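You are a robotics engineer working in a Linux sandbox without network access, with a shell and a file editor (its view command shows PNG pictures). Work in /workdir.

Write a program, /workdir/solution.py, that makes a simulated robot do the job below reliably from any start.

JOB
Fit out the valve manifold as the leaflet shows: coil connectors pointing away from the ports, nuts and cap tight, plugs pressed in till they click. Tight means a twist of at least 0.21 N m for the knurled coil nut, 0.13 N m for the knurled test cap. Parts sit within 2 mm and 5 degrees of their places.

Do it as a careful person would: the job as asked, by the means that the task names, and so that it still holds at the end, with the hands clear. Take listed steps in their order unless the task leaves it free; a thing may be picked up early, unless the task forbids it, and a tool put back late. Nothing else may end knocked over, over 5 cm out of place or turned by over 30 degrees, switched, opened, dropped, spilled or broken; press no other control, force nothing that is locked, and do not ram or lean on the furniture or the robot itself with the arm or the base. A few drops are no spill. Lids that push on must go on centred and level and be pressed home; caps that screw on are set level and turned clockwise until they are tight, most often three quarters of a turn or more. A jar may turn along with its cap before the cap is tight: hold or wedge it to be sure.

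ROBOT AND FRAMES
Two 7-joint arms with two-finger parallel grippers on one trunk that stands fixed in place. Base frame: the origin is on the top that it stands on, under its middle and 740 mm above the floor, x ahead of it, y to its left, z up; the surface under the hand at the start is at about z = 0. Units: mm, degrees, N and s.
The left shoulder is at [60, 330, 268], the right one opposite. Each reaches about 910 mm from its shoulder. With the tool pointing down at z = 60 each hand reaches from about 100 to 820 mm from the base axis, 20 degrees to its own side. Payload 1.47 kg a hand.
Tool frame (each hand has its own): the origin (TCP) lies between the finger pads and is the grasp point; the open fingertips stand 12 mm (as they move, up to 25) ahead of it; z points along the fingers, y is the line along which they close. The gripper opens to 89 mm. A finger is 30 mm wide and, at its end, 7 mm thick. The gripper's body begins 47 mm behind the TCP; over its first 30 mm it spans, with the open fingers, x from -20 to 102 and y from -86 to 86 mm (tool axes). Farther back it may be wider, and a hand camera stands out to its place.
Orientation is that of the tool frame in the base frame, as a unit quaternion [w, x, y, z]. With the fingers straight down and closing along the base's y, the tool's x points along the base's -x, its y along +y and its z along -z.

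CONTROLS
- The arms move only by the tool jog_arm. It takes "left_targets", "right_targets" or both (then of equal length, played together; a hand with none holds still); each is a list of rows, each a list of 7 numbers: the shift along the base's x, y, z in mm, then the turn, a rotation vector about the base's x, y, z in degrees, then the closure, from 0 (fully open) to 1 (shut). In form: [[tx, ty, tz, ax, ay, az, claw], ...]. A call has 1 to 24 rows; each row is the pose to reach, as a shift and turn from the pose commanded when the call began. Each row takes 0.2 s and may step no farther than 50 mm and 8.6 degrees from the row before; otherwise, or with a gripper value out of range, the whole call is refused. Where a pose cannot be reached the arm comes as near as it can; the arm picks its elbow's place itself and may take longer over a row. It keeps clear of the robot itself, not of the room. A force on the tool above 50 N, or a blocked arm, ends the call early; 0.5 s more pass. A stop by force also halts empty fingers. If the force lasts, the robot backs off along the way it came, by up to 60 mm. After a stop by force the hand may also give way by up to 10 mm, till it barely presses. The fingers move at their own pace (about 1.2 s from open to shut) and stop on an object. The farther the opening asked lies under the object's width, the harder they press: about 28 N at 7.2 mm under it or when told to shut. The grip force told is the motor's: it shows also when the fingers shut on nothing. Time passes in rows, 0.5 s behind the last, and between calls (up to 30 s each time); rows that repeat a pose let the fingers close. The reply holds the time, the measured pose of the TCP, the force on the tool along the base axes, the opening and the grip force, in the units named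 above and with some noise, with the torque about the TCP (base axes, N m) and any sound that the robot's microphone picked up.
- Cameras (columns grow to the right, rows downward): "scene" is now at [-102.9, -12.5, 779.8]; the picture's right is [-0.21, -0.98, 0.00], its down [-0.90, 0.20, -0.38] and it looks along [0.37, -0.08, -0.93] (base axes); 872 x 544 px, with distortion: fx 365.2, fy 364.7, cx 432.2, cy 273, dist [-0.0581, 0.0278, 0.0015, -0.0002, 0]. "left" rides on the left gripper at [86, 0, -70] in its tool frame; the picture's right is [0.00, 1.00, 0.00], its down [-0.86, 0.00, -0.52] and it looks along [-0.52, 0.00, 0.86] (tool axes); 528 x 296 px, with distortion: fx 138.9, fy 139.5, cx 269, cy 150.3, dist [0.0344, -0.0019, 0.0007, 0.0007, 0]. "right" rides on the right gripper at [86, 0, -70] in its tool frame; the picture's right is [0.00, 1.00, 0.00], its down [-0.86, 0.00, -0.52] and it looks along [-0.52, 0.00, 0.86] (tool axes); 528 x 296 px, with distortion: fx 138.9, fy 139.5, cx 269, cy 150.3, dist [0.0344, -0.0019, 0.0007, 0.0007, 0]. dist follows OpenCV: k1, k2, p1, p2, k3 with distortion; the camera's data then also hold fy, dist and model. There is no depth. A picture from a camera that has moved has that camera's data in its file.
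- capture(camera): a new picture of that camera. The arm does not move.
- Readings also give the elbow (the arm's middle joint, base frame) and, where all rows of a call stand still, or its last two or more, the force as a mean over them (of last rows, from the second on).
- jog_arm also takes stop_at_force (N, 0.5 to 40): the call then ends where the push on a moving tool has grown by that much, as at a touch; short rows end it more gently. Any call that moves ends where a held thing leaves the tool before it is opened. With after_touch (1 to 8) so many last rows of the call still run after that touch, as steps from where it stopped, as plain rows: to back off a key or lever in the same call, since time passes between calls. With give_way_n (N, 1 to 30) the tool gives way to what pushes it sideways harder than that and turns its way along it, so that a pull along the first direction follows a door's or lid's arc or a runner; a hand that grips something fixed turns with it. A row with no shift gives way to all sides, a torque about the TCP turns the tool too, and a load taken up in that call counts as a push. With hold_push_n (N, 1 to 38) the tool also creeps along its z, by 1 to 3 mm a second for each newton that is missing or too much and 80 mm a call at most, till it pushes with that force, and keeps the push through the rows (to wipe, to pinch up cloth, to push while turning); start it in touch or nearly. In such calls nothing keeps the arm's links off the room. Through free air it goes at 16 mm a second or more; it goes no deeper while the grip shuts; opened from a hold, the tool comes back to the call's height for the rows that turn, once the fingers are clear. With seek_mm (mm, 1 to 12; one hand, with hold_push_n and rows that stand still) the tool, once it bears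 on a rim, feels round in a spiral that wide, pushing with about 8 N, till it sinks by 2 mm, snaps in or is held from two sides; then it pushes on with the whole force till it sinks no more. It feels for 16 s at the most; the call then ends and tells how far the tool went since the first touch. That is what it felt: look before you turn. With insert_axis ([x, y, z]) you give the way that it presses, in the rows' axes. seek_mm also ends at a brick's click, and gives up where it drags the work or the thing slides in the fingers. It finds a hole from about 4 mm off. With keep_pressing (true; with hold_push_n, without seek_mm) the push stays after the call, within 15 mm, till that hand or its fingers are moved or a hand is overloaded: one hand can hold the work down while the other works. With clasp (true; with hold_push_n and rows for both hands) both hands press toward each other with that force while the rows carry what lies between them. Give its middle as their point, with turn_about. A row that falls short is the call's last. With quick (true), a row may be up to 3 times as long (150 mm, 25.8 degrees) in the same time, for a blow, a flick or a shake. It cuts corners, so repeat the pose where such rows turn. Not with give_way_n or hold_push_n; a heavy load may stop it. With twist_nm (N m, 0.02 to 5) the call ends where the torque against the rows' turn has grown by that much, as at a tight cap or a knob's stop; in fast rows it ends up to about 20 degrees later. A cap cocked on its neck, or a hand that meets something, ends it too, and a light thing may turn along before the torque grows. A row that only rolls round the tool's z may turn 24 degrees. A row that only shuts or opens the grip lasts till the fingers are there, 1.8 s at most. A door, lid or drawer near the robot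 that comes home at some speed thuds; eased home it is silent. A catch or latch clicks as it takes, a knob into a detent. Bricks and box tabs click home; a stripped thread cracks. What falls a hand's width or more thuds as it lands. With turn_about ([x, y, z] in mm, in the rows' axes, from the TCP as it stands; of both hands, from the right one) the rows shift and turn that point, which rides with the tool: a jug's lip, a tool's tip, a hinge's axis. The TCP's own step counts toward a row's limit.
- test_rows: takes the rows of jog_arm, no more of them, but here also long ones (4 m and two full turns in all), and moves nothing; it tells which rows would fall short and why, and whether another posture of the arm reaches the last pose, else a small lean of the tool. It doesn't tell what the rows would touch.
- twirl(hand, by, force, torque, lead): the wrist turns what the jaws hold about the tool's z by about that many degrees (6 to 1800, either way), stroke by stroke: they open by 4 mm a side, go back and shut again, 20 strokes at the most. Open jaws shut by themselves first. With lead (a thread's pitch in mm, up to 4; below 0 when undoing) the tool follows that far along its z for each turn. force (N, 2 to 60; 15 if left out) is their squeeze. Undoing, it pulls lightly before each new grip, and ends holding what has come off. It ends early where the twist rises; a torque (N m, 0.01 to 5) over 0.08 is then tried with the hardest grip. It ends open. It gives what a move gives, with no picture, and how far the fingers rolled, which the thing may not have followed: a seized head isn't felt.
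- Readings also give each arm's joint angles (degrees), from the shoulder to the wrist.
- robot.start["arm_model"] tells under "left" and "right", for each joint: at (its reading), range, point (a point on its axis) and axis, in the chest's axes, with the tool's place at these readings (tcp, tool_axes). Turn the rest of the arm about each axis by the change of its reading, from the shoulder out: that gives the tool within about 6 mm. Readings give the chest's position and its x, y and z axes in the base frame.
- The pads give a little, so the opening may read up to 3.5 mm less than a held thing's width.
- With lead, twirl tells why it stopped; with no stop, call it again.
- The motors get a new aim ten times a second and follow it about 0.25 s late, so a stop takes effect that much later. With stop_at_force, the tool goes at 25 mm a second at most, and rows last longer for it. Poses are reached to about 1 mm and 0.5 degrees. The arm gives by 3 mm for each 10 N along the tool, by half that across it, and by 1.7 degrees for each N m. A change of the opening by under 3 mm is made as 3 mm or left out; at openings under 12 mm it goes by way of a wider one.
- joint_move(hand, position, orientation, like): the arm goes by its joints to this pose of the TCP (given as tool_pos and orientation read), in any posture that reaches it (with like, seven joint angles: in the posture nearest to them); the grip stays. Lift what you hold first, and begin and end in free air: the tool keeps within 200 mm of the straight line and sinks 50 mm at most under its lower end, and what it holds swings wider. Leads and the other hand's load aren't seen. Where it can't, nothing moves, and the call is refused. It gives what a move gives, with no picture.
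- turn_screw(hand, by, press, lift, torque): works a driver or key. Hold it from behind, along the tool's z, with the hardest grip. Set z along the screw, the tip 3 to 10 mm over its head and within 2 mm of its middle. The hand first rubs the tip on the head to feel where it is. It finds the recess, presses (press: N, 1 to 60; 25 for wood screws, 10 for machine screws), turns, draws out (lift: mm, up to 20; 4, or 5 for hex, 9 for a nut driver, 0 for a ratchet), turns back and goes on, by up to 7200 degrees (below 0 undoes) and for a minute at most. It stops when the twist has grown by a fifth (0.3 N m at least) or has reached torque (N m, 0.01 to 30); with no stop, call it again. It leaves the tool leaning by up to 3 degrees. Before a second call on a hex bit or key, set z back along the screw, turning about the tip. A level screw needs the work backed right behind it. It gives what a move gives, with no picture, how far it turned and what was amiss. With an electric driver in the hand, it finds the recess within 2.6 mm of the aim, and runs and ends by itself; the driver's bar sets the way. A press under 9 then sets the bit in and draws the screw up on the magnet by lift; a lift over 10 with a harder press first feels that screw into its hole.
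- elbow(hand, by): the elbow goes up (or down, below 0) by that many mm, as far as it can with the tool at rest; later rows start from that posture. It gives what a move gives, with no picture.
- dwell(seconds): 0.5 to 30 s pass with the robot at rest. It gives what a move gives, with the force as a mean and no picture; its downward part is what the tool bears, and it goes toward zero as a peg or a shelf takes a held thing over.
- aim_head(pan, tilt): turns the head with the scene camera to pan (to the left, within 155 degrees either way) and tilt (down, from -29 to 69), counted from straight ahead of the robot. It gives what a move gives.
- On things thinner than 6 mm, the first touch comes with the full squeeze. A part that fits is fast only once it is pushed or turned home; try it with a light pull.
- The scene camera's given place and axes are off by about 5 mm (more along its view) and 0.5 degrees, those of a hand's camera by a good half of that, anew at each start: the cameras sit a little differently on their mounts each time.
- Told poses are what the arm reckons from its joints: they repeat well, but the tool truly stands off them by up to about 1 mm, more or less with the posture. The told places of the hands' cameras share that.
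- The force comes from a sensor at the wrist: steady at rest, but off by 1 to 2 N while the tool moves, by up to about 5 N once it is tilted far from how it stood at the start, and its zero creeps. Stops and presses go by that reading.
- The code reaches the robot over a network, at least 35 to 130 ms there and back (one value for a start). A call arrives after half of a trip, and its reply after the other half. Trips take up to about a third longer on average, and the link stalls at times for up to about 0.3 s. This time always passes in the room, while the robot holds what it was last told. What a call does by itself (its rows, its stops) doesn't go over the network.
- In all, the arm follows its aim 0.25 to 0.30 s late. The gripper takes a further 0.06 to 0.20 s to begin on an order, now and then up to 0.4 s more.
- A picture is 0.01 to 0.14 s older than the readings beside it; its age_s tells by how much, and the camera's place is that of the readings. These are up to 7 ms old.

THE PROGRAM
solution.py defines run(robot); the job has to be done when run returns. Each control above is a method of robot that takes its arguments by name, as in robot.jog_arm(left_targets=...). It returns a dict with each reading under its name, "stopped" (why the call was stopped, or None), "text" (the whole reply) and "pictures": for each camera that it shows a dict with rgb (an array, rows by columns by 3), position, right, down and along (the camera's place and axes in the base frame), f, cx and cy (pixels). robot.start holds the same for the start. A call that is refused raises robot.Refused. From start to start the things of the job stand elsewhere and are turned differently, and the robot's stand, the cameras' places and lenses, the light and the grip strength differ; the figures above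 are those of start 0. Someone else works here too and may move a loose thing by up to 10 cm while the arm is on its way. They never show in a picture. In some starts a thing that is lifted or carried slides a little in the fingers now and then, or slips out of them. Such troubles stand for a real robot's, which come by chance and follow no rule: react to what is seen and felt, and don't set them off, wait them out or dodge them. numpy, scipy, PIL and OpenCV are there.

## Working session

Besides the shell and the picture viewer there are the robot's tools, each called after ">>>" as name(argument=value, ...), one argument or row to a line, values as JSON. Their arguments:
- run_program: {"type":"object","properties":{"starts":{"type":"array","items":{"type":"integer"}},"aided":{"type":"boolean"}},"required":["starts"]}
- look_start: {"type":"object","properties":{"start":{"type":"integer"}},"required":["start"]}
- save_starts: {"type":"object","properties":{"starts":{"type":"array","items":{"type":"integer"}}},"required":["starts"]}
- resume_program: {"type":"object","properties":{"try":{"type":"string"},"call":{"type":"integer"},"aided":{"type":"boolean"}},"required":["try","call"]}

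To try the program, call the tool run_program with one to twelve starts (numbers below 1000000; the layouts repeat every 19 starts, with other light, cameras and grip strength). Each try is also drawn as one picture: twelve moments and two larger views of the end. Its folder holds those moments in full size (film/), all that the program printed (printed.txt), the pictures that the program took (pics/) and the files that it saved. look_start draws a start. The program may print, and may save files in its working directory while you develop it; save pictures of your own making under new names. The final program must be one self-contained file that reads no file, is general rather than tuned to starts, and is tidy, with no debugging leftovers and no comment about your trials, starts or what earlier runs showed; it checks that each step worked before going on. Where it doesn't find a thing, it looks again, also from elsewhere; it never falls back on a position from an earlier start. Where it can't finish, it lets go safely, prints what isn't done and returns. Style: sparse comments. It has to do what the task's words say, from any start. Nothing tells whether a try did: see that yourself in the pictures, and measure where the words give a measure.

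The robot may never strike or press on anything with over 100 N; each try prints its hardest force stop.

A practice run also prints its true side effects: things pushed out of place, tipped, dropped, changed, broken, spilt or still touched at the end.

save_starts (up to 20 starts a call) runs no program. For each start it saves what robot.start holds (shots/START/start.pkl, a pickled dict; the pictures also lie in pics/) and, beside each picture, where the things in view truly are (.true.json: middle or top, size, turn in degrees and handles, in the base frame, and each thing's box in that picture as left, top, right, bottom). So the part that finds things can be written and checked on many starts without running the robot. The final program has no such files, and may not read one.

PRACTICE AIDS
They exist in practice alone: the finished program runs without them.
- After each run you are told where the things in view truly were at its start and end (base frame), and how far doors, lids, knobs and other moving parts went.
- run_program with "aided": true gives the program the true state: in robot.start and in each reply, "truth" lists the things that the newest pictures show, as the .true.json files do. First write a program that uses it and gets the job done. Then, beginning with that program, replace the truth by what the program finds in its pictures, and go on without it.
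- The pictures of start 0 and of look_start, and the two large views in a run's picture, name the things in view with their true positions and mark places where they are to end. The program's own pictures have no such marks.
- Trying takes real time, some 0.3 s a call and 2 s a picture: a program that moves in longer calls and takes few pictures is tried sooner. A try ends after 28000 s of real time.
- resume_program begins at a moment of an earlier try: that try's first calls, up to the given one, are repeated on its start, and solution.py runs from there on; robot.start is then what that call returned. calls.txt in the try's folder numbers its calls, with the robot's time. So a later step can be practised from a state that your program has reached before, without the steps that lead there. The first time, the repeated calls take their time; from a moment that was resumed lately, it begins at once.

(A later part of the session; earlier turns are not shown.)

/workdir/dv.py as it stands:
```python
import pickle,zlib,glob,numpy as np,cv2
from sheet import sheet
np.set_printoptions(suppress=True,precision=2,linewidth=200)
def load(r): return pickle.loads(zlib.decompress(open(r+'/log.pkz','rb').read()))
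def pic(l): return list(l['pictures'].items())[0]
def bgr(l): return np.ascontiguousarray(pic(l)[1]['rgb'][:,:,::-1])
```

```bash
cd /workdir; cat src/e_job.py
```

```text
class Fitter:
    def __init__(self, robot):
        self.bench = Bench(robot)
        self.planner = Planner(self.bench)

    def approach(self, seat):
        """Looks down on a part for the seat and plans its move from what is seen there."""
        move = next(filter(None, (self.planner.plan(parts, seat) for parts in self.bench.search(seat))), None)
        if not move:
            raise Mishap(f'no {seat.kind} was found that a hand can take')
        move.arm.grip(handling_of(move.part).opening)
        move.arm.travel(raised(move.pick, TRAVEL_Z - move.pick[2]))
        self.bench.note(self.bench.view(move.arm))
        near = [part for part in self.bench.matching(seat) if norm(part.centre - move.part.centre) < 25]
        if not near:
            self.bench.doubted.append(move.part)
        move = self.planner.plan(near, seat)
        if not move:
            raise Mishap('the part is not where it was seen')
        return move

    def examine(self, arm, expected):
        """Measures the part from close by and makes sure that it lies as expected."""
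        view = self.bench.view(arm)
        self.bench.loose.remove(expected)
        part = rate([view], fit([view], expected, (5.0, 3.0, 1.5, 1.5)))
        if expected.kind in self.bench.upset:
            other = identify(view, part.centre, KINDS[expected.colour], self.bench.upset)
            if other and other.score > part.score + 0.015:
                self.bench.loose.append(other)
                raise Mishap('the part lies otherwise than it seemed')
        if part.score < 0.45 or norm(part.centre - expected.centre) > 6 or part.colour != expected.colour:
            self.bench.doubted.append(expected)
            raise Mishap('the part is not where it was seen')
        return part

    def grasp(self, move):
        arm, handling = move.arm, handling_of(move.part)
        arm.grip(handling.opening)
        if not arm.travel(raised(move.pick, 45)):
            self.planner.tested.insert(0, (arm, move.pick, False))
            raise Mishap('the hand did not get over the part')
        part = self.examine(arm, move.part)
        pose = self.aim(arm, move.pick, move.part.relative(*arm.frame(move.pick)), part)
        if not arm.follow([raised(pose, 30), pose], stop_at_force=6):
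            self.bench.upset.add(part.kind)
            if not arm.state['stopped']:
                self.planner.tested.insert(0, (arm, move.pick, False))
            raise Mishap('the hand did not get down to the part')
        arm.grip(0)
        if not (-3 if part.upright else -9) < arm.width - handling.width < 3:
            if arm.width > 10:
                self.bench.upset.add(part.kind)
            raise Mishap('the fingers did not close on the part')
        held = part.relative(arm.position, arm.axes)
        arm.held = held.moved(np.r_[0, -held.centre[1], 0, 0, 0, 0])

    @staticmethod
    def aim(arm, pose, held, target):
        """The pose near this one at which the held thing is on the target."""
        yaw = arm.yaw(pose)
        if not target.round:
            yaw += bearing(target.axes @ held.placed(*arm.frame(pose)).axes[0])
        return arm.poses(target.origin - tool_axes(yaw, pose[4]) @ held.origin, yaw, pose[4])

    def check_grip(self, arm):
        if arm.width < 10:
            self.bench.upset.add(arm.held.kind)
            arm.held = None
            raise Mishap('the part slipped out of the fingers')

    def carry(self, arm, waypoints):
        arrived = arm.follow(waypoints)
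        self.check_grip(arm)
        if not arrived:
            raise Mishap('the hand did not get to its place')

    @staticmethod
    def release(arm, opening):
        arm.grip(opening)
        arm.held = None
        arm.rise()

    def set_down(self, arm, pose):
        self.carry(arm, arm.route(raised(pose, 20)))
        arm.shift([0, 0, -26], stop_at_force=4)
        self.check_grip(arm)
        part = arm.load
        self.release(arm, arm.width + 16)
        self.bench.loose.append(replace(part.moved(np.r_[0, 0, -part.lowest, 0, 0, 0]), score=1.0))
        if abs(pose[4]) > 30:
            arm.park()

    def install(self, move, seat):
        arm, handling = move.arm, HANDLING[seat.kind]
        lift = handling.entry - handling.seat + 14
        goal = self.aim(arm, move.place, arm.held, self.bench.on_manifold(seat))
        self.carry(arm, arm.route(raised(goal, max(lift, 150 - goal[2]))))
        self.bench.track_manifold(arm)
        target = self.bench.on_manifold(seat)
        goal = self.aim(arm, move.place, arm.held, target)
        self.carry(arm, [raised(goal, lift)])
        arm.heard = ''
        arm.follow([raised(goal, lift - 6), raised(goal, -3)], stop_at_force=10 if seat.kind == 'coil' else 6)
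        self.check_grip(arm)
        if handling.thread:
            self.start_thread(arm, goal, move.stroke)
            self.tighten(arm, goal, target, move.stroke)
        elif seat.kind == 'plug':
            self.press(arm, goal)
        else:
            self.slide(arm, goal)
        self.release(arm, handling.release)
        self.bench.filled.append(seat)

    def seek(self, arm):
        """Feels around for the opening that the part may have missed."""
        arm.jog([[0, 0, 0, 0, 0, 0, arm.claw]] * 3, hold_push_n=9, seek_mm=4, insert_axis=[0, 0, -1])
        self.check_grip(arm)

    def slide(self, arm, goal):
        if arm.position[2] > goal[2] + 12:
            self.seek(arm)
            arm.shift([0, 0, goal[2] - 3 - arm.position[2]], stop_at_force=10)
        if arm.position[2] > goal[2] + 12:
            raise Mishap('the coil did not go down over its stem')

    def press(self, arm, goal):
        def clicked():
            return arm.heard.rfind('snap') > arm.heard.rfind('pop')

        if not clicked() and arm.position[2] > goal[2] + 5:
            self.seek(arm)
        for _ in range(12):
            if clicked() or arm.force[2] > 28:
                break
            arm.shift([0, 0, -2], step=1)
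        if not clicked():
            raise Mishap('the plug did not click home')

    @staticmethod
    def is_fast(arm):
        """Tries the part with a light pull."""
        height, pull = arm.position[2], 3.5 + 0.3 * max(arm.force[2], 0)
        arm.shift([0, 0, pull])
        fast = arm.position[2] < height + 1.5 and arm.force[2] < -2.5
        arm.shift([0, 0, -3.5])
        return fast

    def start_thread(self, arm, goal, stroke):
        """Turns the part under a light push until it holds against a pull."""
        angle = min(stroke, 170)
        for attempt in range(3):
            if attempt:
                arm.shift([0, 0, 8])
                arm.turn(angle, arm.load.origin)
                arm.shift([0, 0, -16], stop_at_force=6)
            if attempt or arm.position[2] > goal[2] + HANDLING[arm.held.kind].thread + 1.3:
                self.seek(arm)
            arm.shift([0, 0, -1.8])
            arm.turn(-angle, arm.load.origin)
            self.check_grip(arm)
            if self.is_fast(arm):
                return
        self.bench.upset.add(arm.held.kind)
        raise Mishap('the thread did not catch')

    def tighten(self, arm, goal, target, stroke):
        """Screws the part down stroke by stroke, then slowly to well over its least torque."""
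        handling, leaning = HANDLING[target.kind], abs(goal[4]) > 1
        stroke = min(stroke, 170) if leaning else stroke
        target = Thing(target.kind, np.r_[arm.load.origin[:2], target.origin[2]])
        held, arm.held = target.relative(*arm.frame(self.planner.grasps(arm, target, goal[4])[0])), None
        snug, reserve = False, 0.085
        for _ in range(50):
            pivot = target.origin if leaning else None
            arm.opening = handling.release
            arm.turn(min(goal[3] - arm.pose[3], 50 if snug else 360), pivot)
            arm.grip(0, 0.8 * (raised(self.aim(arm, arm.pose, held, target), 1.5)[:3] - arm.position))
            if abs(arm.width - handling.width) > 5:
                break
            centre = arm.position + arm.axes @ held.origin
            if not snug:
                snug = bool(arm.turn(-stroke, pivot, twist_nm=0.08))
            elif arm.turn(-50, pivot, step=2.5, twist_nm=handling.torque + reserve):
                return
            else:
                # Either it was not snug yet or the pads slip at that torque.
                snug, reserve = False, max(0.7 * reserve, 0.02)
            target.origin[:2] += 0.5 * ((centre + arm.position + arm.axes @ held.origin) / 2 - target.origin)[:2]
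        raise Failure(f'the {target.kind} did not get tight')

    def free_hands(self):
        """Takes the hands up out of the work and puts down what they hold."""
        for arm in self.bench.arms:
            if arm.held and arm.position[2] < TRAVEL_Z - 5 and arm.shift([0, 0, 15], stop_at_force=25):
                arm.held = None
            if not arm.held:
                arm.grip(max(arm.opening, arm.width + 6 * (arm.opening == 0)))
            arm.rise()
        for arm in self.bench.arms:
            if arm.held:
                try:
                    self.bench.locate_manifold()
                    self.set_down(arm, self.planner.aside(arm))
                except (Failure, Mishap):
                    if arm.held:
                        arm.shift([0, 0, -arm.load.lowest - 5], stop_at_force=4)
                        self.release(arm, arm.width + 16)

    def fit(self, kind, colour, place):
        seat, trouble = Thing(kind, np.r_[place, HANDLING[kind].seat], colour=colour), f'the {kind} did not come upright'
        for _ in range(16):
            try:
                move = self.approach(self.bench.on_manifold(seat))
                self.grasp(move)
                if move.home:
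                    return self.install(move, seat)
                self.set_down(move.arm, move.place)
            except Mishap as mishap:
                trouble = mishap
                self.recover()
        raise Failure(trouble)

    def recover(self):
        self.free_hands()
        for arm in self.bench.arms:
            if not arm.parked:
                self.bench.note(self.bench.view(arm))


def run(robot):
    fitter, steps = Fitter(robot), list(LEAFLET_STEPS)
    try:
        fitter.bench.survey()
        while steps:
            fitter.fit(*steps[0])
            steps.pop(0)
    except (Failure, robot.Refused) as failure:
        fitter.free_hands()
        print(f'Stopped: {failure}. Not done:', ', '.join(f'{colour} {kind}' for kind, colour, _ in steps))
    fitter.bench.use(None)
```

```bash
cd /workdir; cat src/dev.py; cat ev.sh; cat sh.sh; cat fall.py; cat x3.py; cat rv.py; cat t15.py; ls runs | tail -30
```

```text
# ---------------------------------------------------------------- development harness
import builtins, pickle, time, traceback, zlib
np.set_printoptions(suppress=True, precision=1, linewidth=220)
_out = open('out.txt', 'w')
def log(*a): builtins.print(*a, file=_out, flush=True)
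def print(*a):
    log('>>', *a)
    if str(a[0]).startswith(('MISHAP', 'Stopped', 'NOT')): builtins.print(*a)
class Spy:
    def __init__(s, robot):
        s._r = robot; s.start = robot.start; s.Refused = robot.Refused; s.last = dict(robot.start); s.pics = []; s.n = 0; s.t0 = time.time()
    def __getattr__(s, name):
        def f(**k):
            t = time.time(); s.n += 1
            try: r = getattr(s._r, name)(**k)
            except s.Refused as e:
                log('#%d' % s.n, name, 'REFUSED', e); raise
            if name == 'capture':
                s.pics.append({**{a: b for a, b in s.last.items() if a not in ('pictures', 'arm_model', 'text', 'truth')}, **r, 'n': s.n})
                log('#%d' % s.n, 'capture', k['camera'], 'pic', len(s.pics) - 1)
                if 'truth' in r and k['camera'] != 'scene':
                    P = np.array(s.last[k['camera'] + '_tool_pos'])
                    for t in r['truth']:
                        if norm(P[:2] - t['centre'][:2]) < 30 and 'manifold' not in t['name']: log('   truth', t['name'], t['centre'], 'rel', t['centre'] - P, 'yaw', t['yaw'], 'tilt', t['tilt'], t['foot_top_z'])
            elif name == 'aim_head':
                log('#%d' % s.n, 'head', k)
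            elif name == 'test_rows':
                log('#%d' % s.n, 'test', list(k)[0][0], r['text'].replace(' hand would fall short', '').replace('the arm would ', '').replace(' mm and 0.0 degrees', '')[:260])
            else:
                s.last = r
                h = k.get('hand') or ('left' if 'left_targets' in k else 'right')
                q = r[h + '_orientation']; R = Rotation.from_quat(np.roll(q, -1)).as_matrix()
                e = Rotation.from_matrix(R @ DOWN).as_euler('ZYX', degrees=True)
                log('#%d' % s.n, name[:3], h[0], 't%.0f' % r['clock'], r[h + '_tool_pos'], 'yaw %.1f tilt %.1f' % tuple(e[:2]), 'F', r.get(h + '_mean force') or r[h + '_ft_force'], 'Mz', r[h + '_moment'][2], 'w', r[h + '_width'],
                    'q', np.round(r[h + '_joint angles']).astype(int).tolist(), {a: b for a, b in k.items() if 'targets' not in a and a not in ('hand', 'position', 'orientation', 'like', 'turn_about')} or '', r.get('heard') or '', (r['stopped'] or '')[:100], r.get('fingers rolled', ''))
            return r
        return f
    def dump(s):
        open('log.pkz', 'wb').write(zlib.compress(pickle.dumps(s.pics), 1)); log('real time %.0f' % (time.time() - s.t0))
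def posture(t): return 'up=%s yaw %.0f' % (np.round(t.axes[2], 2), bearing(t.axes[:, 1]) - 90)
def hook(cls, name, before=None, after=None):
    old = getattr(cls, name)
    def f(*a, **k):
        if before: before(*a, **k)
        r = old(*a, **k)
        if after: after(r, *a, **k)
        return r
    setattr(cls, name, f)
hook(Fitter, 'grasp', lambda s, m: print('move', m.part.kind, m.part.colour, m.arm.side, round(m.cost, 2), m.pick, m.place, m.stroke, m.home, '' if m.part.upright else posture(m.part)))
hook(Fitter, 'examine', after=lambda p, s, a, e: print('hover', p.kind, p.colour, '%.2f' % p.score, p.centre, posture(p), p.centre - e.centre))
hook(Bench, 'track_manifold', after=lambda r, s, a: print('track', s.manifold.score, s.manifold.origin, '%.1f' % s.manifold.yaw))
hook(Bench, 'calibrate', after=lambda r, s, a: print('calib', r.score, r.origin, '%.1f' % r.yaw, a.camera_error))
hook(Bench, 'note', after=lambda r, s, v: log('   loose', ' '.join('%s%s%s(%d,%d)%.2f' % (p.colour[:4], p.kind[:2], '' if p.upright else '~', *p.centre[:2], p.score) for p in s.loose)))
for _n in ('slide', 'press', 'start_thread'):
    hook(Fitter, _n, lambda s, a, g, *r: print('touch', a.position - g[:3]), lambda r, s, a, g, *x: print('in', a.position - g[:3], a.heard))
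hook(Fitter, 'tighten', after=lambda r, s, a, g, *x: print('tight', a.position - g[:3]))
def _init(s, *a): Exception.__init__(s, *a); print('MISHAP', *a)
Mishap.__init__ = _init
_run = run
def run(robot):
    spy = Spy(robot)
    try: _run(spy)
    except Exception:
        log(traceback.format_exc()); builtins.print(traceback.format_exc()[-300:])
    spy.dump()
#!/bin/bash
grep -E '^>> (move|hover|MISHAP|STANDS|EXP|touch)|truth.*tilt [1-9]|left the tool|thud' runs/$1/out.txt | sed -E 's/(knurled|solenoid|port|coil|test) (coil |test )?(nut|cap|plug|coil)/\3/; s/rel \[[^]]*\]//; s/ q \[[^]]*\]//; s/ +/ /g; s/\. / /g; s/\.0\b//g; s/\[ /[/g; s/>> //; s/; the commanded.*//' | uniq | cut -c1-${2:-120}
#!/bin/bash
# sh.sh run pattern before after
grep -E -B$3 -A$4 -- "$2" runs/$1/out.txt | sed -E 's/ q \[[^]]*\]//; s/stopped in row ([0-9]+) \((left|right) hand\): the (force|torque).*/STOP\1 \3/; s/ tilt -?0\.[0-9]//; s/ jog//; s/, / /g; s/(knurled|solenoid|port) //' | cut -c1-${5:-150}
from rv import *
def fallen_samples(run):
    L=load('runs/'+run); man,err=calib(L); out=[]
    for i,l in enumerate(L):
        cam=list(l['pictures'])[0]
        if cam=='scene' or i<12: continue
        p,R=armpose(l,cam)
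        for t in l.get('truth',[]):
            if t['name'] in NAME and t['centre'][2]<30 and norm(p[:2]-t['centre'][:2])<35 and l[cam+'_width']>25 and p[2]-t['centre'][2]>50: out.append((run,i,t,l,err))
    return out
def crop(l,err,c,size=34,k=150):
    v=hview(l,err); u=v.project(np.array(c)); h=max(size/v.grain(np.array(c)),8)
    M=np.array([[2*h/k,0,u[0]-h],[0,2*h/k,u[1]-h]]); return cv2.warpAffine(bgr(l),M,(k,k),flags=cv2.INTER_CUBIC|cv2.WARP_INVERSE_MAP)
if __name__=='__main__':
    S=[]
    for r in glob.glob('runs/020*')+['runs/019_start10']: S+=fallen_samples(r[5:])
    pickle.dump(S,open('v/samples.pkl','wb'))
    from collections import Counter
    print(Counter((s[0],NAME[s[2]['name']],s[2]['tilt']) for s in S if s[2]['tilt']>5))

def _look(F, arm, part):
    for z, dy in ((175, 0), (75, 0), (75, 90)):
        yaw = bearing(part.centre[:2] - arm.base) + 150 + dy
        arm.travel(arm.poses(np.r_[part.centre[:2], z], yaw, 0)); v = F.bench.view(arm)
        if z == 75: part = fit([v], part)
    arm.rise()
    return part

def _tip(F, part, line, angle):
    global hinge, handling_of
    oh, oo = hinge, handling_of
    hinge = lambda p: (line, angle)
    handling_of = lambda p: replace(HANDLING[p.kind], width=round(np.ptp(np.vstack(p.hulls()) @ line)))
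    try:
        for _ in range(10):
            m = F.planner.tumble(part); F.bench.use(m.arm)
            if F.planner.reaches(m.arm, m.pick) and F.planner.reaches(m.arm, m.place): break
        F.grasp(m); F.set_down(m.arm, m.place)
    finally: hinge, handling_of = oh, oo
    p = F.bench.loose.pop(); p = replace(_look(F, m.arm, p), colour=p.colour, score=1.0); F.bench.loose.append(p)
    return p

def _stage(F, kind):
    B = F.bench
    part = min((p for p in B.loose if p.kind == kind and p.score > .6), key=lambda p: abs(p.centre[0] - 330) + .2 * abs(p.centre[1]) - min(100, min(t.distance(p.centre) for t in B.fixtures + B.loose if t is not p)))
    others = [p.centre for p in B.loose if p is not part]
    B.matching = lambda seat, score=0.0: [p for p in Bench.matching(B, seat, score) if all(norm(p.centre - o) > 15 for o in others)]
    seat = B.on_manifold(Thing(kind, np.r_[STEMS[1] if kind in ('coil', 'nut') else TEST_POINT, HANDLING[kind].seat], colour=part.colour))
    return seat

def _right(F, seat):
    F.bench.upset.add(seat.kind)
    for _ in range(12):
        try:
            m = F.approach(seat)
            if m.part.upright:
                m.arm.travel(raised(m.pick, 45)); p = F.examine(m.arm, m.part); F.bench.loose.append(p); m.arm.rise()
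                print('STANDS', p.kind); return p
            F.grasp(m); F.set_down(m.arm, m.place)
        except Mishap: F.recover()
    raise Failure('not righted')

_job = run
def run(robot):
    exp = EXPERIMENTS.get(robot.start['head pan, tilt'][0])
    if not exp: return _job(robot)
    F = Fitter(robot); F.bench.survey(); rng = np.random.default_rng(int(abs(robot.start['head pan, tilt'][0]) * 10))
    for kind, how in exp:
        print('EXPERIMENT', kind, how)
        seat = _stage(F, kind)
        try:
            if how == 'drop':
                m = F.approach(seat); F.grasp(m); a = m.arm
                pose = F.planner.aside(a); a.travel(np.r_[pose[:2], rng.uniform(110, 175), pose[3:]])
                a.opening = a.width + 10
                a.jog([[0, 8 * i * rng.choice([-1, 1]) * 0 + 10 * i, 0, 0, 0, 0, a.claw] for i in range(1, 4)]); a.held = None
                F.bench.upset.add(kind); F.recover()
            else:
                F.bench.upset.clear(); p = F.approach(seat).part
                for i in range(how):
                    p = _tip(F, p, np.cross([0, 0, 1], p.axes[:, 2]) / norm(p.axes[:2, 2]) if i else -p.axes[:, 1], 90)
                F.bench.upset.add(kind)
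            _right(F, seat)
        except (Mishap, Failure) as e:
            print('EXPERIMENT FAILED', e); F.free_hands()
    F.bench.use(None)
EXPERIMENTS = {-12.4: [('coil', 2), ('coil', 'drop')], 1.7: [('nut', 2), ('nut', 'drop'), ('nut', 'drop')], 23.3: [('cap', 2), ('cap', 'drop'), ('cap', 'drop')],
               3.7: [('plug', 1), ('plug', 2), ('plug', 'drop'), ('plug', 'drop')]}
from tv import *
import re
def armpose(l,cam):
    return np.array(l[cam+'_tool_pos']),Rot.from_quat(np.roll(l[cam+'_orientation'],-1)).as_matrix()
def hview(l,err,things=()):
    cam=list(l['pictures'])[0]; p,R=armpose(l,cam); hs=hand_solids(l[cam+'_width'])
    return View(l['pictures'][cam],err[cam],[p+h@R.T for h in hs[:1]+hs[3:]]+[h for t in things for h in t.hulls()])
def calib(L):
    k=next(i for i,l in enumerate(L) if "scene" not in l["pictures"])
    v=mkview(L[0],'scene'); m0=fit_manifold([v],find_manifold(v))[0]; err={}; Z={'left':np.zeros(6),'right':np.zeros(6)}
    for cam,ls in (('left',L[k:k+5]),('right',L[k+5:k+10])):
        m,err[cam]=fit_manifold([hview(l,Z) for l in ls],m0,7,True)
    return m,err
def near_things(l,man):
    cam=list(l['pictures'])[0]
    return [t for t in truth_things(l['truth']) if t.origin[2]>10]
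from rv import *
r=sys.argv[1]; L=load('runs/'+r); man,err=calib(L)
fx=[Thing('mast',np.zeros(3),spin(L[0]['head pan, tilt'][0])),Thing('column',np.array([60,330,0.])),Thing('column',np.array([60,-330,0.])),man]
ims=[]
for i in map(int,sys.argv[2:]):
    l=L[i]; cam=list(l['pictures'])[0]
    if cam=='scene':
        fx[0].axes=spin(l['head pan, tilt'][0]); v=View(l['pictures'][cam],screens=[h for t in fx for h in t.hulls()])
    else: v=hview(l,err,fx)
    F=find_parts(v); compare(F,[t for t in truth_things(l['truth']) if t.origin[2]<5] if 'truth' in l else [],'%d %s'%(i,cam),v)
    ims.append(draw(v,F,1.5 if cam=='scene' else 2.47))
sheet(ims,'v/a.png',1)
013_start6
014_start6
015_start6
016_start11
016_start14
016_start6
016_start7
017_start5
018_start0
018_start7
019_start1
019_start10
019_start13
019_start14
019_start16
019_start2
019_start4
019_start6
020_start0
020_start10
020_start12
020_start14
020_start15
020_start17
020_start18
020_start2
020_start3
020_start4
020_start5
020_start9
```

```bash
cd /workdir; ./ev.sh runs/020_start4 170 | head -120
```

```text
grep: runs/runs/020_start4/out.txt: No such file or directory
```

```bash
cd /workdir; ./ev.sh 020_start4 170 | head -80; cat tv.py
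```

```text
move coil grey right 0.03 [399.4 174.8 46.1 188 0 ] [291.8 213.3 89.1 113.1 0 ] 0 True 
hover coil grey 0.77 [399.5 174.5 22 ] up=[0 0 1.] yaw 65 [0.2 -0.3 0 ]
touch [-0.5 -0.6 0.3]
move coil green left 1.65 [118.3 203.6 50.3 108.6 -30 ] [308.1 360 50.3 173.1 -30 ] 0 False 
hover coil green 0.78 [124.1 209.1 22 ] up=[0 0 1.] yaw -136 [-0.1 -0 0 ]
move coil green left 0.28 [301.4 361.7 46.1 171.3 0 ] [292.9 150.8 89.1 217.8 0 ] 0 True 
hover coil green 0.73 [301.2 361.4 22 ] up=[0 0 1.] yaw -2 [-0.1 -0.2 0 ]
touch [-0.2 -1 -0.3]
move coil grey left 0.92 [223.3 442.1 46.1 192.6 0 ] [291.8 89.1 89.1 46.1 0 ] 0 True 
hover coil grey 0.79 [222.9 442 22 ] up=[0 0 1.] yaw -132 [-0.4 -0.1 0 ]
touch [-0.8 -0.4 41.9]
move nut grey left 0.28 [376.1 -159.2 27.8 236 0 ] [291.6 213.1 114.8 320 0 ] 280 True 
hover nut grey 0.80 [375.3 -159.4 8 ] up=[0 0 1.] yaw 0 [-0.8 -0.3 0 ]
 truth nut [292, 214, 130] yaw 110 tilt 1 [121, 138]
touch [-0.8 -1.2 7.6]
move nut grey left 0.28 [266.7 -53 27.8 236 0 ] [291.6 151.6 114.8 320 0 ] 280 True 
hover nut grey 0.79 [266.3 -52.8 8 ] up=[0 0 1.] yaw 0 [-0.3 0.2 0 ]
 truth nut [292, 152, 130] yaw 6 tilt 1 [122, 138]
touch [1.1 0.1 9.8]
move nut grey left 0.31 [142.3 74.7 27.8 166 0 ] [291.5 89.2 114.8 320 0 ] 280 True 
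hover nut grey 0.86 [142.3 74.9 8 ] up=[0 0 1.] yaw 0 [0 0.3 0 ]
touch [0.5 -0.6 9.8]
move cap yellow left 0.55 [287 415.1 28 236 0 ] [233.6 151.3 79.3 278 0 ] 112 True 
hover cap yellow 0.76 [286.9 414.9 9.5] up=[0 0 1.] yaw 0 [-0.1 -0.2 0 ]
touch [-0.1 -0.9 4.6]
move plug red left 0.53 [404.1 49.9 37.5 166 0 ] [233.8 225.4 63.5 166 0 ] 0 True 
hover plug red 0.83 [404.4 49.5 11.5] up=[0 0 1.] yaw 0 [0.3 -0.3 0 ]
touch [-0.6 -0.6 6.9]
move plug blue left 0.88 [74.5 103.6 37.5 208 0 ] [233.9 190.2 63.5 222 0 ] 0 True 
hover plug blue 0.76 [74.6 103.6 11.5] up=[0 0 1.] yaw 0 [0.1 -0.1 0 ]
 truth plug [235, 191, 124] yaw 73 tilt 1 [112, 135]
touch [0.5 -0.2 8.5]
move plug yellow left 2.06 [83 -38.8 41.5 235.1 -25 ] [227 -61.4 41.5 235.2 -25 ] 0 False 
hover plug yellow 0.60 [76.2 -34.2 11.5] up=[0 0 1.] yaw 0 [-0.7 0.9 0 ]
move plug yellow left 0.4 [222.9 -58.9 37.5 236 0 ] [233.6 112.1 63.5 236 0 ] 0 True 
hover plug yellow 0.69 [223.5 -58.9 11.5] up=[0 0 1.] yaw 0 [0.7 -0 0 ]
 truth plug [232, 112, 124] yaw 151 tilt 1 [112, 135]
touch [0.6 -1.5 0.1]
move plug yellow left 0.26 [85.9 -113.7 37.5 194 0 ] [233.4 77.2 63.5 236 0 ] 0 True 
hover plug yellow 0.71 [86.2 -114.8 11.5] up=[0 0 1.] yaw 0 [0.3 -1.1 0 ]
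MISHAP the hand did not get to its place
move plug yellow left 0.24 [380.1 -29.6 37.5 194 0 ] [300.3 228.6 63.5 194 0 ] 0 True 
hover plug yellow 0.75 [380.5 -29.4 11.5] up=[0 0 1.] yaw 0 [0.4 0.2 0 ]
MISHAP the hand did not get to its place
move plug yellow left 0.24 [380.6 -28.9 37.5 194 0 ] [300.3 228.6 63.5 194 0 ] 0 True 
hover plug yellow 0.75 [381.2 -29.1 11.5] up=[0 0 1.] yaw 0 [0.6 -0.2 0 ]
MISHAP the hand did not get to its place
move plug yellow left 0.24 [381 -28.9 37.5 194 0 ] [300.4 228.5 63.5 194 0 ] 0 True 
hover plug yellow 0.72 [381.9 -29.5 11.5] up=[0 0 1.] yaw 0 [0.9 -0.6 0 ]
 truth plug [300, 228, 123] yaw -125 tilt 1 [112, 135]
MISHAP the hand did not get to its place
move plug yellow left 0.24 [380 -29.2 37.5 194 0 ] [300.3 228.6 63.5 194 0 ] 0 True 
hover plug yellow 0.75 [380.1 -29.1 11.5] up=[0 0 1.] yaw 0 [0.1 0 0 ]
MISHAP the hand did not get to its place
move plug yellow left 0.24 [380.8 -28.8 37.5 194 0 ] [300.3 228.6 63.5 194 0 ] 0 True 
hover plug yellow 0.73 [381.3 -29.3 11.5] up=[0 0 1.] yaw 0 [0.5 -0.5 0 ]
 truth plug [300, 229, 125] yaw -154 tilt 1 [113, 136]
MISHAP the hand did not get to its place
move plug yellow left 0.24 [380.1 -26.7 37.5 194 0 ] [300.5 228.6 63.5 194 0 ] 0 True 
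hover plug yellow 0.73 [380.2 -27.2 11.5] up=[0 0 1.] yaw 0 [0 -0.4 0 ]
MISHAP the hand did not get to its place
move plug yellow left 0.24 [380.9 -29 37.5 194 0 ] [300.3 228.6 63.5 194 0 ] 0 True 
hover plug yellow 0.73 [380.9 -28.7 11.5] up=[0 0 1.] yaw 0 [0 0.2 0 ]
 truth plug [300, 228, 123] yaw 178 tilt 1 [112, 135]
MISHAP the hand did not get to its place
move plug yellow left 0.24 [380.4 -29.3 37.5 194 0 ] [300.3 228.6 63.5 194 0 ] 0 True 
hover plug yellow 0.72 [380 -29.1 11.5] up=[0 0 1.] yaw 0 [-0.4 0.1 0 ]
MISHAP the hand did not get to its place
move plug yellow left 0.24 [379.9 -28.1 37.5 194 0 ] [300.4 228.5 63.5 194 0 ] 0 True 
hover plug yellow 0.73 [380.3 -28.4 11.5] up=[0 0 1.] yaw 0 [0.4 -0.3 0 ]
MISHAP the hand did not get to its place
move plug yellow left 0.24 [380.7 -28.7 37.5 194 0 ] [300.3 228.6 63.5 194 0 ] 0 True 
hover plug yellow 0.74 [380.9 -29.5 11.5] up=[0 0 1.] yaw 0 [0.2 -0.7 0 ]
MISHAP the hand did not get to its place
move plug yellow left 0.24 [380.7 -28.8 37.5 194 0 ] [300.3 228.7 63.5 194 0 ] 0 True 
hover plug yellow 0.73 [381.3 -29.3 11.5] up=[0 0 1.] yaw 0 [0.6 -0.5 0 ]
 truth plug [300, 229, 124] yaw 121 tilt 1 [113, 136]
MISHAP the hand did not get to its place
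move plug yellow left 0.24 [379.7 -28.7 37.5 194 0 ] [300.3 228.6 63.5 194 0 ] 0 True 
hover plug yellow 0.73 [380.1 -29 11.5] up=[0 0 1.] yaw 0 [0.4 -0.3 0 ]
from dv import *
import lib,json,sys,time
from lib import *
from scipy.spatial.transform import Rotation as Rot
NAME={'solenoid coil':'coil','knurled coil nut':'nut','knurled test cap':'cap','port plug':'plug'}
def truth_things(T):
    out=[]
    for t in T:
        if t['name'] in NAME:
            k=NAME[t['name']]; o=np.array([*t['centre'][:2],t['foot_top_z'][0]]); ax=spin(t['yaw']+90)
            if k=='coil': o=o-9.5*ax[:,0]
            out.append(Thing(k,o,ax))
    return out
def robot_screens():
    return [cylinder(78,0,12,60,y).vertices() for y in(330,-330)]+[cylinder(52,z,z+100,60,y).vertices() for y in(330,-330) for z in (0,100,200)]+[cylinder(52,0,50).vertices(),Solid(5,0,30,22,0,0,330).vertices()]
def mkview(l,cam,man=None,err=np.zeros(6)):
    sc=robot_screens()+(man.hulls() if man else [])
    if cam!='scene':
        R=Rot.from_quat(np.roll(l[cam+'_orientation'],-1)).as_matrix(); p=np.array(l[cam+'_tool_pos'])
        hs=hand_solids(l[cam+'_width']); sc+=[p+h@R.T for h in hs[:1]+hs[3:]]
    return View(l['pictures'][cam],err,sc)
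def draw(v,things,k=2,box=None):
    im=np.ascontiguousarray(v.picture['rgb'][:,:,::-1]).copy(); im[v.blocked>0]=im[v.blocked>0]*np.array([1,.8,.8])
    im=cv2.resize(im,None,fx=k,fy=k,interpolation=cv2.INTER_CUBIC)
    for t in things:
        for u in v.project(outline(v,t)[0]): cv2.circle(im,tuple(np.round(u*k+(k-1)/2).astype(int).tolist()),0,(0,0,255),-1)
        u=v.project(t.centre)*k; cv2.putText(im,'%s%s%.2f'%(t.colour[:4],t.kind[:2],t.score),(int(u[0])+12,int(u[1])),0,.4,(255,0,0))
    return im
def compare(F,T,tag,v):
    s=[]
    for t in T:
        f=min(F,key=lambda f:norm(f.origin-t.origin),default=None)
        if f is None or norm(f.origin-t.origin)>22: s.append('MISS %s(%d,%d)%s'%(t.kind,*t.origin[:2],'' if v.open_at(v.project(t.centre)) else 'hid'))
        else: s.append('%s%s%s:%.2f'%('' if f.kind==t.kind else 'WRONG',f.colour[:4],f.kind[:2],f.score)+('/%d'%wrap(f.yaw-t.yaw) if t.kind=='coil' else ''))
    for f in F:
        if all(norm(f.origin-t.origin)>22 for t in T): s.append('FALSE %s %s(%d,%d):%.2f'%(f.colour,f.kind,*f.origin[:2],f.score))
    print(tag,' '.join(s))
if __name__=='__main__':
    for s in range(19):
        st=pickle.load(open(f'shots/{s}/start.pkl','rb')); T=json.load(open(f'shots/{s}/pics/000_scene.true.json'))['things']
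        t=time.time(); v=mkview(st,'scene'); m=find_manifold(v); t1=time.time()
        m2,_=fit_manifold([v],m,False); t2=time.time()
        v=mkview(st,'scene',m2); F=find_parts(v)
        tm=[t for t in T if t['name']=='valve manifold'][0]['centre']
        compare(F,truth_things(T),'%d man %.2f %s %.0f fit %s %.1f n%d t%.1f %.1f %.1f\n  '%(s,m.score,m.origin[:2]-tm[:2],m.yaw,m2.origin[:2]-tm[:2],m2.yaw,m2.score,t1-t,t2-t1,time.time()-t2),v)
        if s==0: cv2.imwrite('v/a.png',draw(v,F))
```

```bash
cd /workdir; grep -n -m1 -B14 -A40 'MISHAP the hand did not get to its place' runs/020_start4/out.txt | cut -c1-230
```

```text
464-#354 jog l t841 [233.7, 111.1, 175.0] yaw -175.5 tilt 0.1 F [-0.34, 0.17, -0.38] Mz 0.02 w 30.7 q [97, -47, -42, 156, -32, 67, 84]    
465-#355 jog l t846 [86.5, -113.9, 174.0] yaw 107.6 tilt -0.1 F [-0.1, 0.4, -0.3] Mz 0.04 w 30.7 q [176, -17, -85, 127, -20, 56, 30]    
466-#356 capture left pic 46
467-   truth port plug [86.0, -115.0, 12.0] rel [  -0.5   -1.1 -162. ] yaw -146.0 tilt 0 [0.0, 23.0]
468-   loose yellpl(85,-113)0.68
469->> move plug yellow left 0.26 [  85.9 -113.7   37.5  194.     0. ] [233.4  77.2  63.5 236.    0. ] 0.0 True 
470-#357 jog l t851 [86.0, -114.1, 83.5] yaw 107.2 tilt -0.1 F [-0.3, 0.2, -0.1] Mz 0.03 w 30.7 q [149, 18, -62, 132, 25, 42, -4]    
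471-#358 capture left pic 47
472-   truth port plug [86.0, -115.0, 12.0] rel [  0.   -0.9 -71.5] yaw -146.0 tilt 0 [0.0, 23.0]
473->> hover plug yellow 0.71 [  86.2 -114.8   11.5] up=[0. 0. 1.] yaw 0 [ 0.3 -1.1  0. ]
474-#359 jog l t853 [85.9, -115.1, 37.3] yaw 107.2 tilt -0.1 F [-0.4, 0.1, 0.0] Mz 0.04 w 30.7 q [140, 25, -52, 132, 34, 37, -11] {'stop_at_force': 6}   
475-#360 jog l t855 [85.9, -115.1, 37.3] yaw 107.2 tilt -0.1 F [-0.47, 0.0, -0.15] Mz 0.04 w 14.9 q [140, 25, -52, 132, 34, 37, -11]    
476-#361 jog l t856 [85.6, -114.5, 168.0] yaw 107.2 tilt -0.1 F [-0.6, 0.2, -0.9] Mz 0.02 w 14.9 q [158, -1, -71, 128, -2, 53, 15]    
477-#362 jog l t859 [27.2, 34.8, 167.8] yaw 145.8 tilt 0.2 F [0.0, 0.0, -0.4] Mz 0.03 w 14.9 q [131, -36, -34, 155, -23, 59, 81]    
478:>> MISHAP the hand did not get to its place
479-#363 jog l t860 [28.0, 35.0, 182.7] yaw 145.8 tilt 0.2 F [-0.35, 0.48, -0.31] Mz 0.02 w 14.9 q [131, -38, -32, 153, -22, 62, 81] {'stop_at_force': 25}   
480-#364 jog l t863 [320.5, 164.9, 197.1] yaw -163.8 tilt 0.3 F [-0.2, 0.1, -0.4] Mz 0.03 w 14.9 q [90, -49, -49, 148, -37, 72, 81]    
481-#365 jog l t866 [319.0, 640.2, 250.8] yaw -129.9 tilt 0.1 F [-0.4, 0.1, -0.6] Mz 0.05 w 14.9 q [49, -72, -62, 121, -59, 103, 49]    
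482-#366 joi l t869 [319.4, 640.1, 250.5] yaw -129.9 tilt 0.0 F [-0.3, -0.1, -0.4] Mz 0.03 w 14.9 q [-48, -13, -2, 127, 0, 66, 0]    
483-#367 head {'pan': 0, 'tilt': 64}
484-#368 capture scene pic 48
485-#369 test l every row is in reach
486-#370 jog l t876 [353.3, 267.3, 208.6] yaw 168.1 tilt 0.2 F [-0.2, 0.3, -0.4] Mz 0.04 w 14.9 q [-14, -36, 23, 150, 15, 65, -13]    
487-#371 jog l t879 [379.5, -30.7, 57.8] yaw 131.6 tilt -0.1 F [-0.4, 0.4, -0.8] Mz 0.04 w 14.9 q [7, 24, 42, 125, -25, 40, 18]    
488-#372 jog l t881 [379.5, -30.6, 37.1] yaw 131.6 tilt 0.0 F [-0.1, -0.2, 0.2] Mz 0.03 w 14.9 q [9, 26, 40, 125, -28, 38, 20] {'stop_at_force': 4}  stopped in row 2 (left hand): the force on the tool changed by as much as was ask
489-#373 jog l t882 [379.5, -30.6, 37.0] yaw 131.6 tilt -0.1 F [-0.36, -0.15, -0.23] Mz 0.03 w 30.7 q [9, 26, 40, 125, -28, 38, 20]    
490-#374 jog l t884 [379.2, -30.9, 174.9] yaw 131.6 tilt 0.0 F [-0.61, 0.42, 0.11] Mz 0.04 w 30.7 q [0, 9, 50, 119, -8, 56, 6]    
491-#375 capture left pic 49
492-   truth port plug [379.0, -30.0, 12.0] rel [  -0.2    0.9 -162.9] yaw -123.0 tilt 0 [0.0, 23.0]
493-   loose yellpl(379,-28)0.68
494-#376 test l every row is in reach
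495-#377 jog l t888 [379.3, -30.8, 174.8] yaw 131.6 tilt -0.1 F [-0.25, 0.08, -0.3] Mz 0.04 w 30.7 q [0, 9, 50, 119, -8, 56, 6]    
496-#378 jog l t889 [380.2, -28.6, 175.3] yaw 145.7 tilt -0.1 F [-0.4, -0.1, -0.3] Mz 0.03 w 30.7 q [1, 8, 48, 120, -7, 55, 19]    
497-#379 capture left pic 50
498-   truth port plug [379.0, -30.0, 12.0] rel [  -1.2   -1.4 -163.3] yaw -123.0 tilt 0 [0.0, 23.0]
499-   loose yellpl(380,-29)0.71
500->> move plug yellow left 0.24 [380.1 -29.6  37.5 194.    0. ] [300.3 228.6  63.5 194.    0. ] 0.0 True 
501-#380 jog l t895 [379.9, -29.3, 82.4] yaw 145.7 tilt -0.1 F [-0.3, 0.1, -0.1] Mz 0.03 w 30.7 q [7, 19, 43, 124, -20, 43, 28]    
502-#381 capture left pic 51
503-   truth port plug [379.0, -30.0, 12.0] rel [ -0.9  -0.7 -70.4] yaw -123.0 tilt 0 [0.0, 23.0]
504->> hover plug yellow 0.75 [380.5 -29.4  11.5] up=[0. 0. 1.] yaw 0 [0.4 0.2 0. ]
505-#382 jog l t897 [380.2, -29.8, 37.6] yaw 145.6 tilt 0.3 F [-0.6, 0.3, -0.2] Mz 0.03 w 30.7 q [9, 26, 39, 125, -27, 37, 33] {'stop_at_force': 6}   
506-#383 jog l t899 [380.2, -29.8, 37.6] yaw 145.7 tilt 0.3 F [-0.52, 0.28, -0.18] Mz 0.03 w 14.9 q [9, 26, 39, 125, -27, 37, 33]    
507-#384 jog l t902 [300.4, 229.1, 149.9] yaw 171.2 tilt 0.0 F [-0.4, 0.3, -0.3] Mz 0.05 w 14.9 q [-4, -42, 27, 163, 21, 58, -3]    
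508-#385 capture left pic 52
509-   truth solenoid coil [301.0, 212.0, 65.0] rel [  0.6 -17.1 -84.9] yaw -89.0 tilt 0 [43.0, 87.0]
510-   truth knurled coil nut [291.0, 212.0, 95.0] rel [ -9.4 -17.1 -54.9] yaw 93.0 tilt 0 [87.0, 103.0]
511-   truth port plug [300.0, 229.0, 124.0] rel [ -0.4  -0.1 -25.9] yaw -97.0 tilt 0 [112.0, 135.0]
512->> track 55.0 [266.4 151.7   0. ] -179.9
513-#386 jog l t904 [300.9, 228.7, 139.1] yaw 171.2 tilt -0.1 F [-0.2, 0.2, 0.1] Mz 0.04 w 14.9 q [-4, -40, 28, 164, 21, 56, -3]   stopped in row 2 (left hand): the force on the tool passed its limit at 50 N (the readings are from
514->> MISHAP the hand did not get to its place
515-#387 jog l t905 [300.5, 228.6, 154.1] yaw 171.2 tilt -0.4 F [-0.49, 0.33, -0.52] Mz 0.03 w 14.9 q [-4, -42, 26, 162, 20, 59, -3] {'stop_at_force': 25}   
516-#388 jog l t906 [301.0, 228.9, 175.3] yaw 171.2 tilt -0.4 F [-0.83, 0.07, -0.14] Mz 0.04 w 14.9 q [-4, -44, 25, 159, 19, 64, -3]    
517-#389 jog l t910 [319.5, 639.5, 249.3] yaw -129.9 tilt 0.0 F [-0.6, 0.1, -0.3] Mz 0.03 w 14.9 q [-45, -13, -5, 127, -1, 66, 1]    
518-#390 head {'pan': 0, 'tilt': 64}
```

```bash
cd /workdir; ls runs/020_start4; grep -nE '^ *(36[0-3])\b' runs/020_start4/calls.txt | cut -c1-900; head -3 runs/020_start4/calls.txt | cut -c1-300
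```

```text
calls.txt
film
film.png
log.pkz
out.txt
pics
printed.txt
solution.py
360:360 854.8 s jog_arm
361:361 856.3 s jog_arm
362:362 858.7 s jog_arm
363:363 860.3 s jog_arm
1 4.6 s jog_arm
2 9.4 s jog_arm
3 14.0 s jog_arm
```

```bash
cd /workdir; ./ev.sh 020_start14 150 | head -50; grep -n -m2 -B12 -A6 'MISHAP the part is not where' runs/020_start14/out.txt | sed -E 's/ q \[[^]]*\]//' | cut -c1-260
```

```text
move coil grey right 0.03 [393 154.5 46.1 189.5 0 ] [290.9 113.2 89.1 117.5 0 ] 0 True 
hover coil grey 0.78 [393.3 154.2 22 ] up=[0 0 1.] yaw 69 [0.3 -0.3 0 ]
touch [0.6 -0.5 0.3]
move coil green right 1.3 [224.8 227.4 46.1 132.3 0 ] [291.3 50.9 89.1 301.3 0 ] 0 True 
hover coil green 0.78 [225.5 227.8 22 ] up=[0 0 1.] yaw -159 [0.7 0.4 0 ]
#59 jog r t124 [242, 228.1, 174.9] yaw -160 tilt 0.4 F [0, 0.4, 0.9] Mz 0 w 0 stopped in row 4 (right hand): the held thing left the tool
MISHAP the part slipped out of the fingers
move coil green right 0.34 [246 224.4 46.1 319.8 0 ] [291.3 50.9 89.1 121.3 0 ] 0 True 
hover coil green 0.77 [246.6 224.7 22 ] up=[0 0 1.] yaw -148 [0.5 0.3 0 ]
touch [-0.3 -0.4 0.7]
move coil grey right 1.11 [101.6 -2.5 46.1 91.3 0 ] [291 -11.1 89.1 305.8 0 ] 0 True 
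MISHAP the part lies otherwise than it seemed
move coil grey right 1.19 [101.7 -2.6 46.1 89.6 0 ] [291 -11.1 89.1 305.8 0 ] 0 True 
MISHAP the part lies otherwise than it seemed
move coil grey right 2.86 [101.7 -2.3 62.1 89.2 0 ] [300 -150 62.1 233.1 0 ] 0 False 
hover coil grey 0.78 [102.1 -2.3 22 ] up=[0 0 1.] yaw -97 [0.5 -0 0 ]
move coil grey right 0.01 [300.1 -148.9 46.1 140.9 0 ] [291 -11.1 89.1 125.8 0 ] 0 True 
hover coil grey 0.78 [299.8 -149.4 22 ] up=[0 0 1.] yaw 2 [-0.2 -0.5 0 ]
touch [0.5 -0.9 0 ]
move nut grey right 0.3 [379.4 -12.8 27.8 152 0 ] [291.6 113.6 114.8 320 0 ] 280 True 
hover nut grey 0.81 [379.6 -13.4 8 ] up=[0 0 1.] yaw 0 [0.2 -0.6 0 ]
touch [0.7 -0.5 7.6]
move nut grey right 1.37 [84 -149.1 30.3 166.3 -12 ] [343.3 -179.2 30.3 166.1 -12 ] 0 False 
hover nut grey 0.83 [82.5 -152.8 8 ] up=[0 0 1.] yaw 0 [-0.3 -0.6 0 ]
move nut grey right 0.28 [338.6 -178.9 27.8 236 0 ] [290 50.6 114.8 320 0 ] 280 True 
hover nut grey 0.81 [338.9 -179.6 8 ] up=[0 0 1.] yaw 0 [0.3 -0.8 0 ]
touch [0.6 -1.1 7.1]
MISHAP no nut was found that a hand can take
MISHAP the part is not where it was seen
363-#268 capture scene pic 51
364-   loose yellca(331,218)0.79 yellpl(218,-106)0.71 greyco~(26,746)0.66 greynu(128,-277)0.86 greyco~(68,738)0.54 bluepl(357,-85)0.78 redpl(233,-203)0.77 yellpl(165,-161)0.69
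365->> MISHAP no nut was found that a hand can take
366-#269 head {'pan': 0, 'tilt': 64}
367-#270 capture scene pic 52
368-   loose yellca(331,218)0.79 yellpl(218,-106)0.71 redpl(236,-206)0.82 bluepl(360,-89)0.79 yellpl(167,-165)0.70 greyco~(27,746)0.66 greynu~(126,-269)0.63 greynu~(280,731)0.63 greynu~(310,730)0.59 greynu~(-27,294)0.57 greyco~(408,742)0.50
369-#271 test l every row is in reach
370-#272 test l every row is in reach
371-#273 jog l t720 [319.9, 639.6, 249.5] yaw -129.9 tilt 0.2 F [0.04, -0.65, -0.16] Mz -0.01 w 44.0    
372-#274 jog l t724 [267.2, 732.2, 175.7] yaw -179.8 tilt 60.0 F [-2.9, -1.3, -0.4] Mz 0.15 w 44.0    
373-#275 capture left pic 53
374-   loose yellca(331,218)0.79 yellpl(218,-106)0.71 redpl(236,-206)0.82 bluepl(360,-89)0.79 yellpl(167,-165)0.70 greyco~(27,746)0.66 greynu~(126,-269)0.63 greynu~(-27,294)0.57
375:>> MISHAP the part is not where it was seen
376-#276 capture left pic 54
377-   loose yellca(331,218)0.79 yellpl(218,-106)0.71 redpl(236,-206)0.82 bluepl(360,-89)0.79 yellpl(167,-165)0.70 greyco~(27,746)0.66 greynu~(126,-269)0.63 greynu~(-27,294)0.57
378-#277 jog l t730 [320.2, 639.5, 249.8] yaw -129.9 tilt 0.1 F [0.1, -0.5, -0.3] Mz -0.01 w 44.0    
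379-#278 head {'pan': 0, 'tilt': 64}
380-#279 capture scene pic 55
381-   loose yellca(331,218)0.79 yellpl(218,-106)0.71 redpl(236,-206)0.82 bluepl(360,-89)0.79 bluepl(273,737)0.43 yellpl(167,-165)0.70 greynu~(307,728)0.65 greyco~(24,746)0.65 greynu~(124,-270)0.62 greynu~(-26,292)0.61 greynu~(391,734)0.51
382-#280 test l every row is in reach
383-#281 test l every row is in reach
384-#282 jog l t745 [317.7, 716.0, 175.0] yaw 127.6 tilt -38.4 F [1.0, 0.3, -1.5] Mz 0.09 w 44.0    
385-#283 capture left pic 56
386-   loose yellca(331,218)0.79 yellpl(218,-106)0.71 redpl(236,-206)0.82 bluepl(360,-89)0.79 yellpl(167,-165)0.70 greyco~(24,746)0.65 greynu~(124,-270)0.62 greynu~(-26,292)0.61 greyco~(401,765)0.61 greynu~(265,767)0.53
387:>> MISHAP the part is not where it was seen
388-#284 capture left pic 57
389-   loose yellca(331,218)0.79 yellpl(218,-106)0.71 redpl(236,-206)0.82 bluepl(360,-89)0.79 yellpl(167,-165)0.70 greyco~(24,746)0.65 greynu~(124,-270)0.62 greynu~(-26,292)0.61 greyco~(401,765)0.61 greynu~(261,771)0.53
390-#285 test l left: row 15, 16, 17, 18, 19, 20, 21, 22, 23, 24 (row 15: meet the robot's body; short by 20.0 mm and 6.0 degrees; no clear posture reaches the last pose from here)
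391-#286 jog l t754 [319.6, 639.8, 250.3] yaw -129.9 tilt 0.2 F [0.0, -0.3, -0.3] Mz -0.01 w 44.0    
392-#287 head {'pan': 0, 'tilt': 64}
393-#288 capture scene pic 58
```

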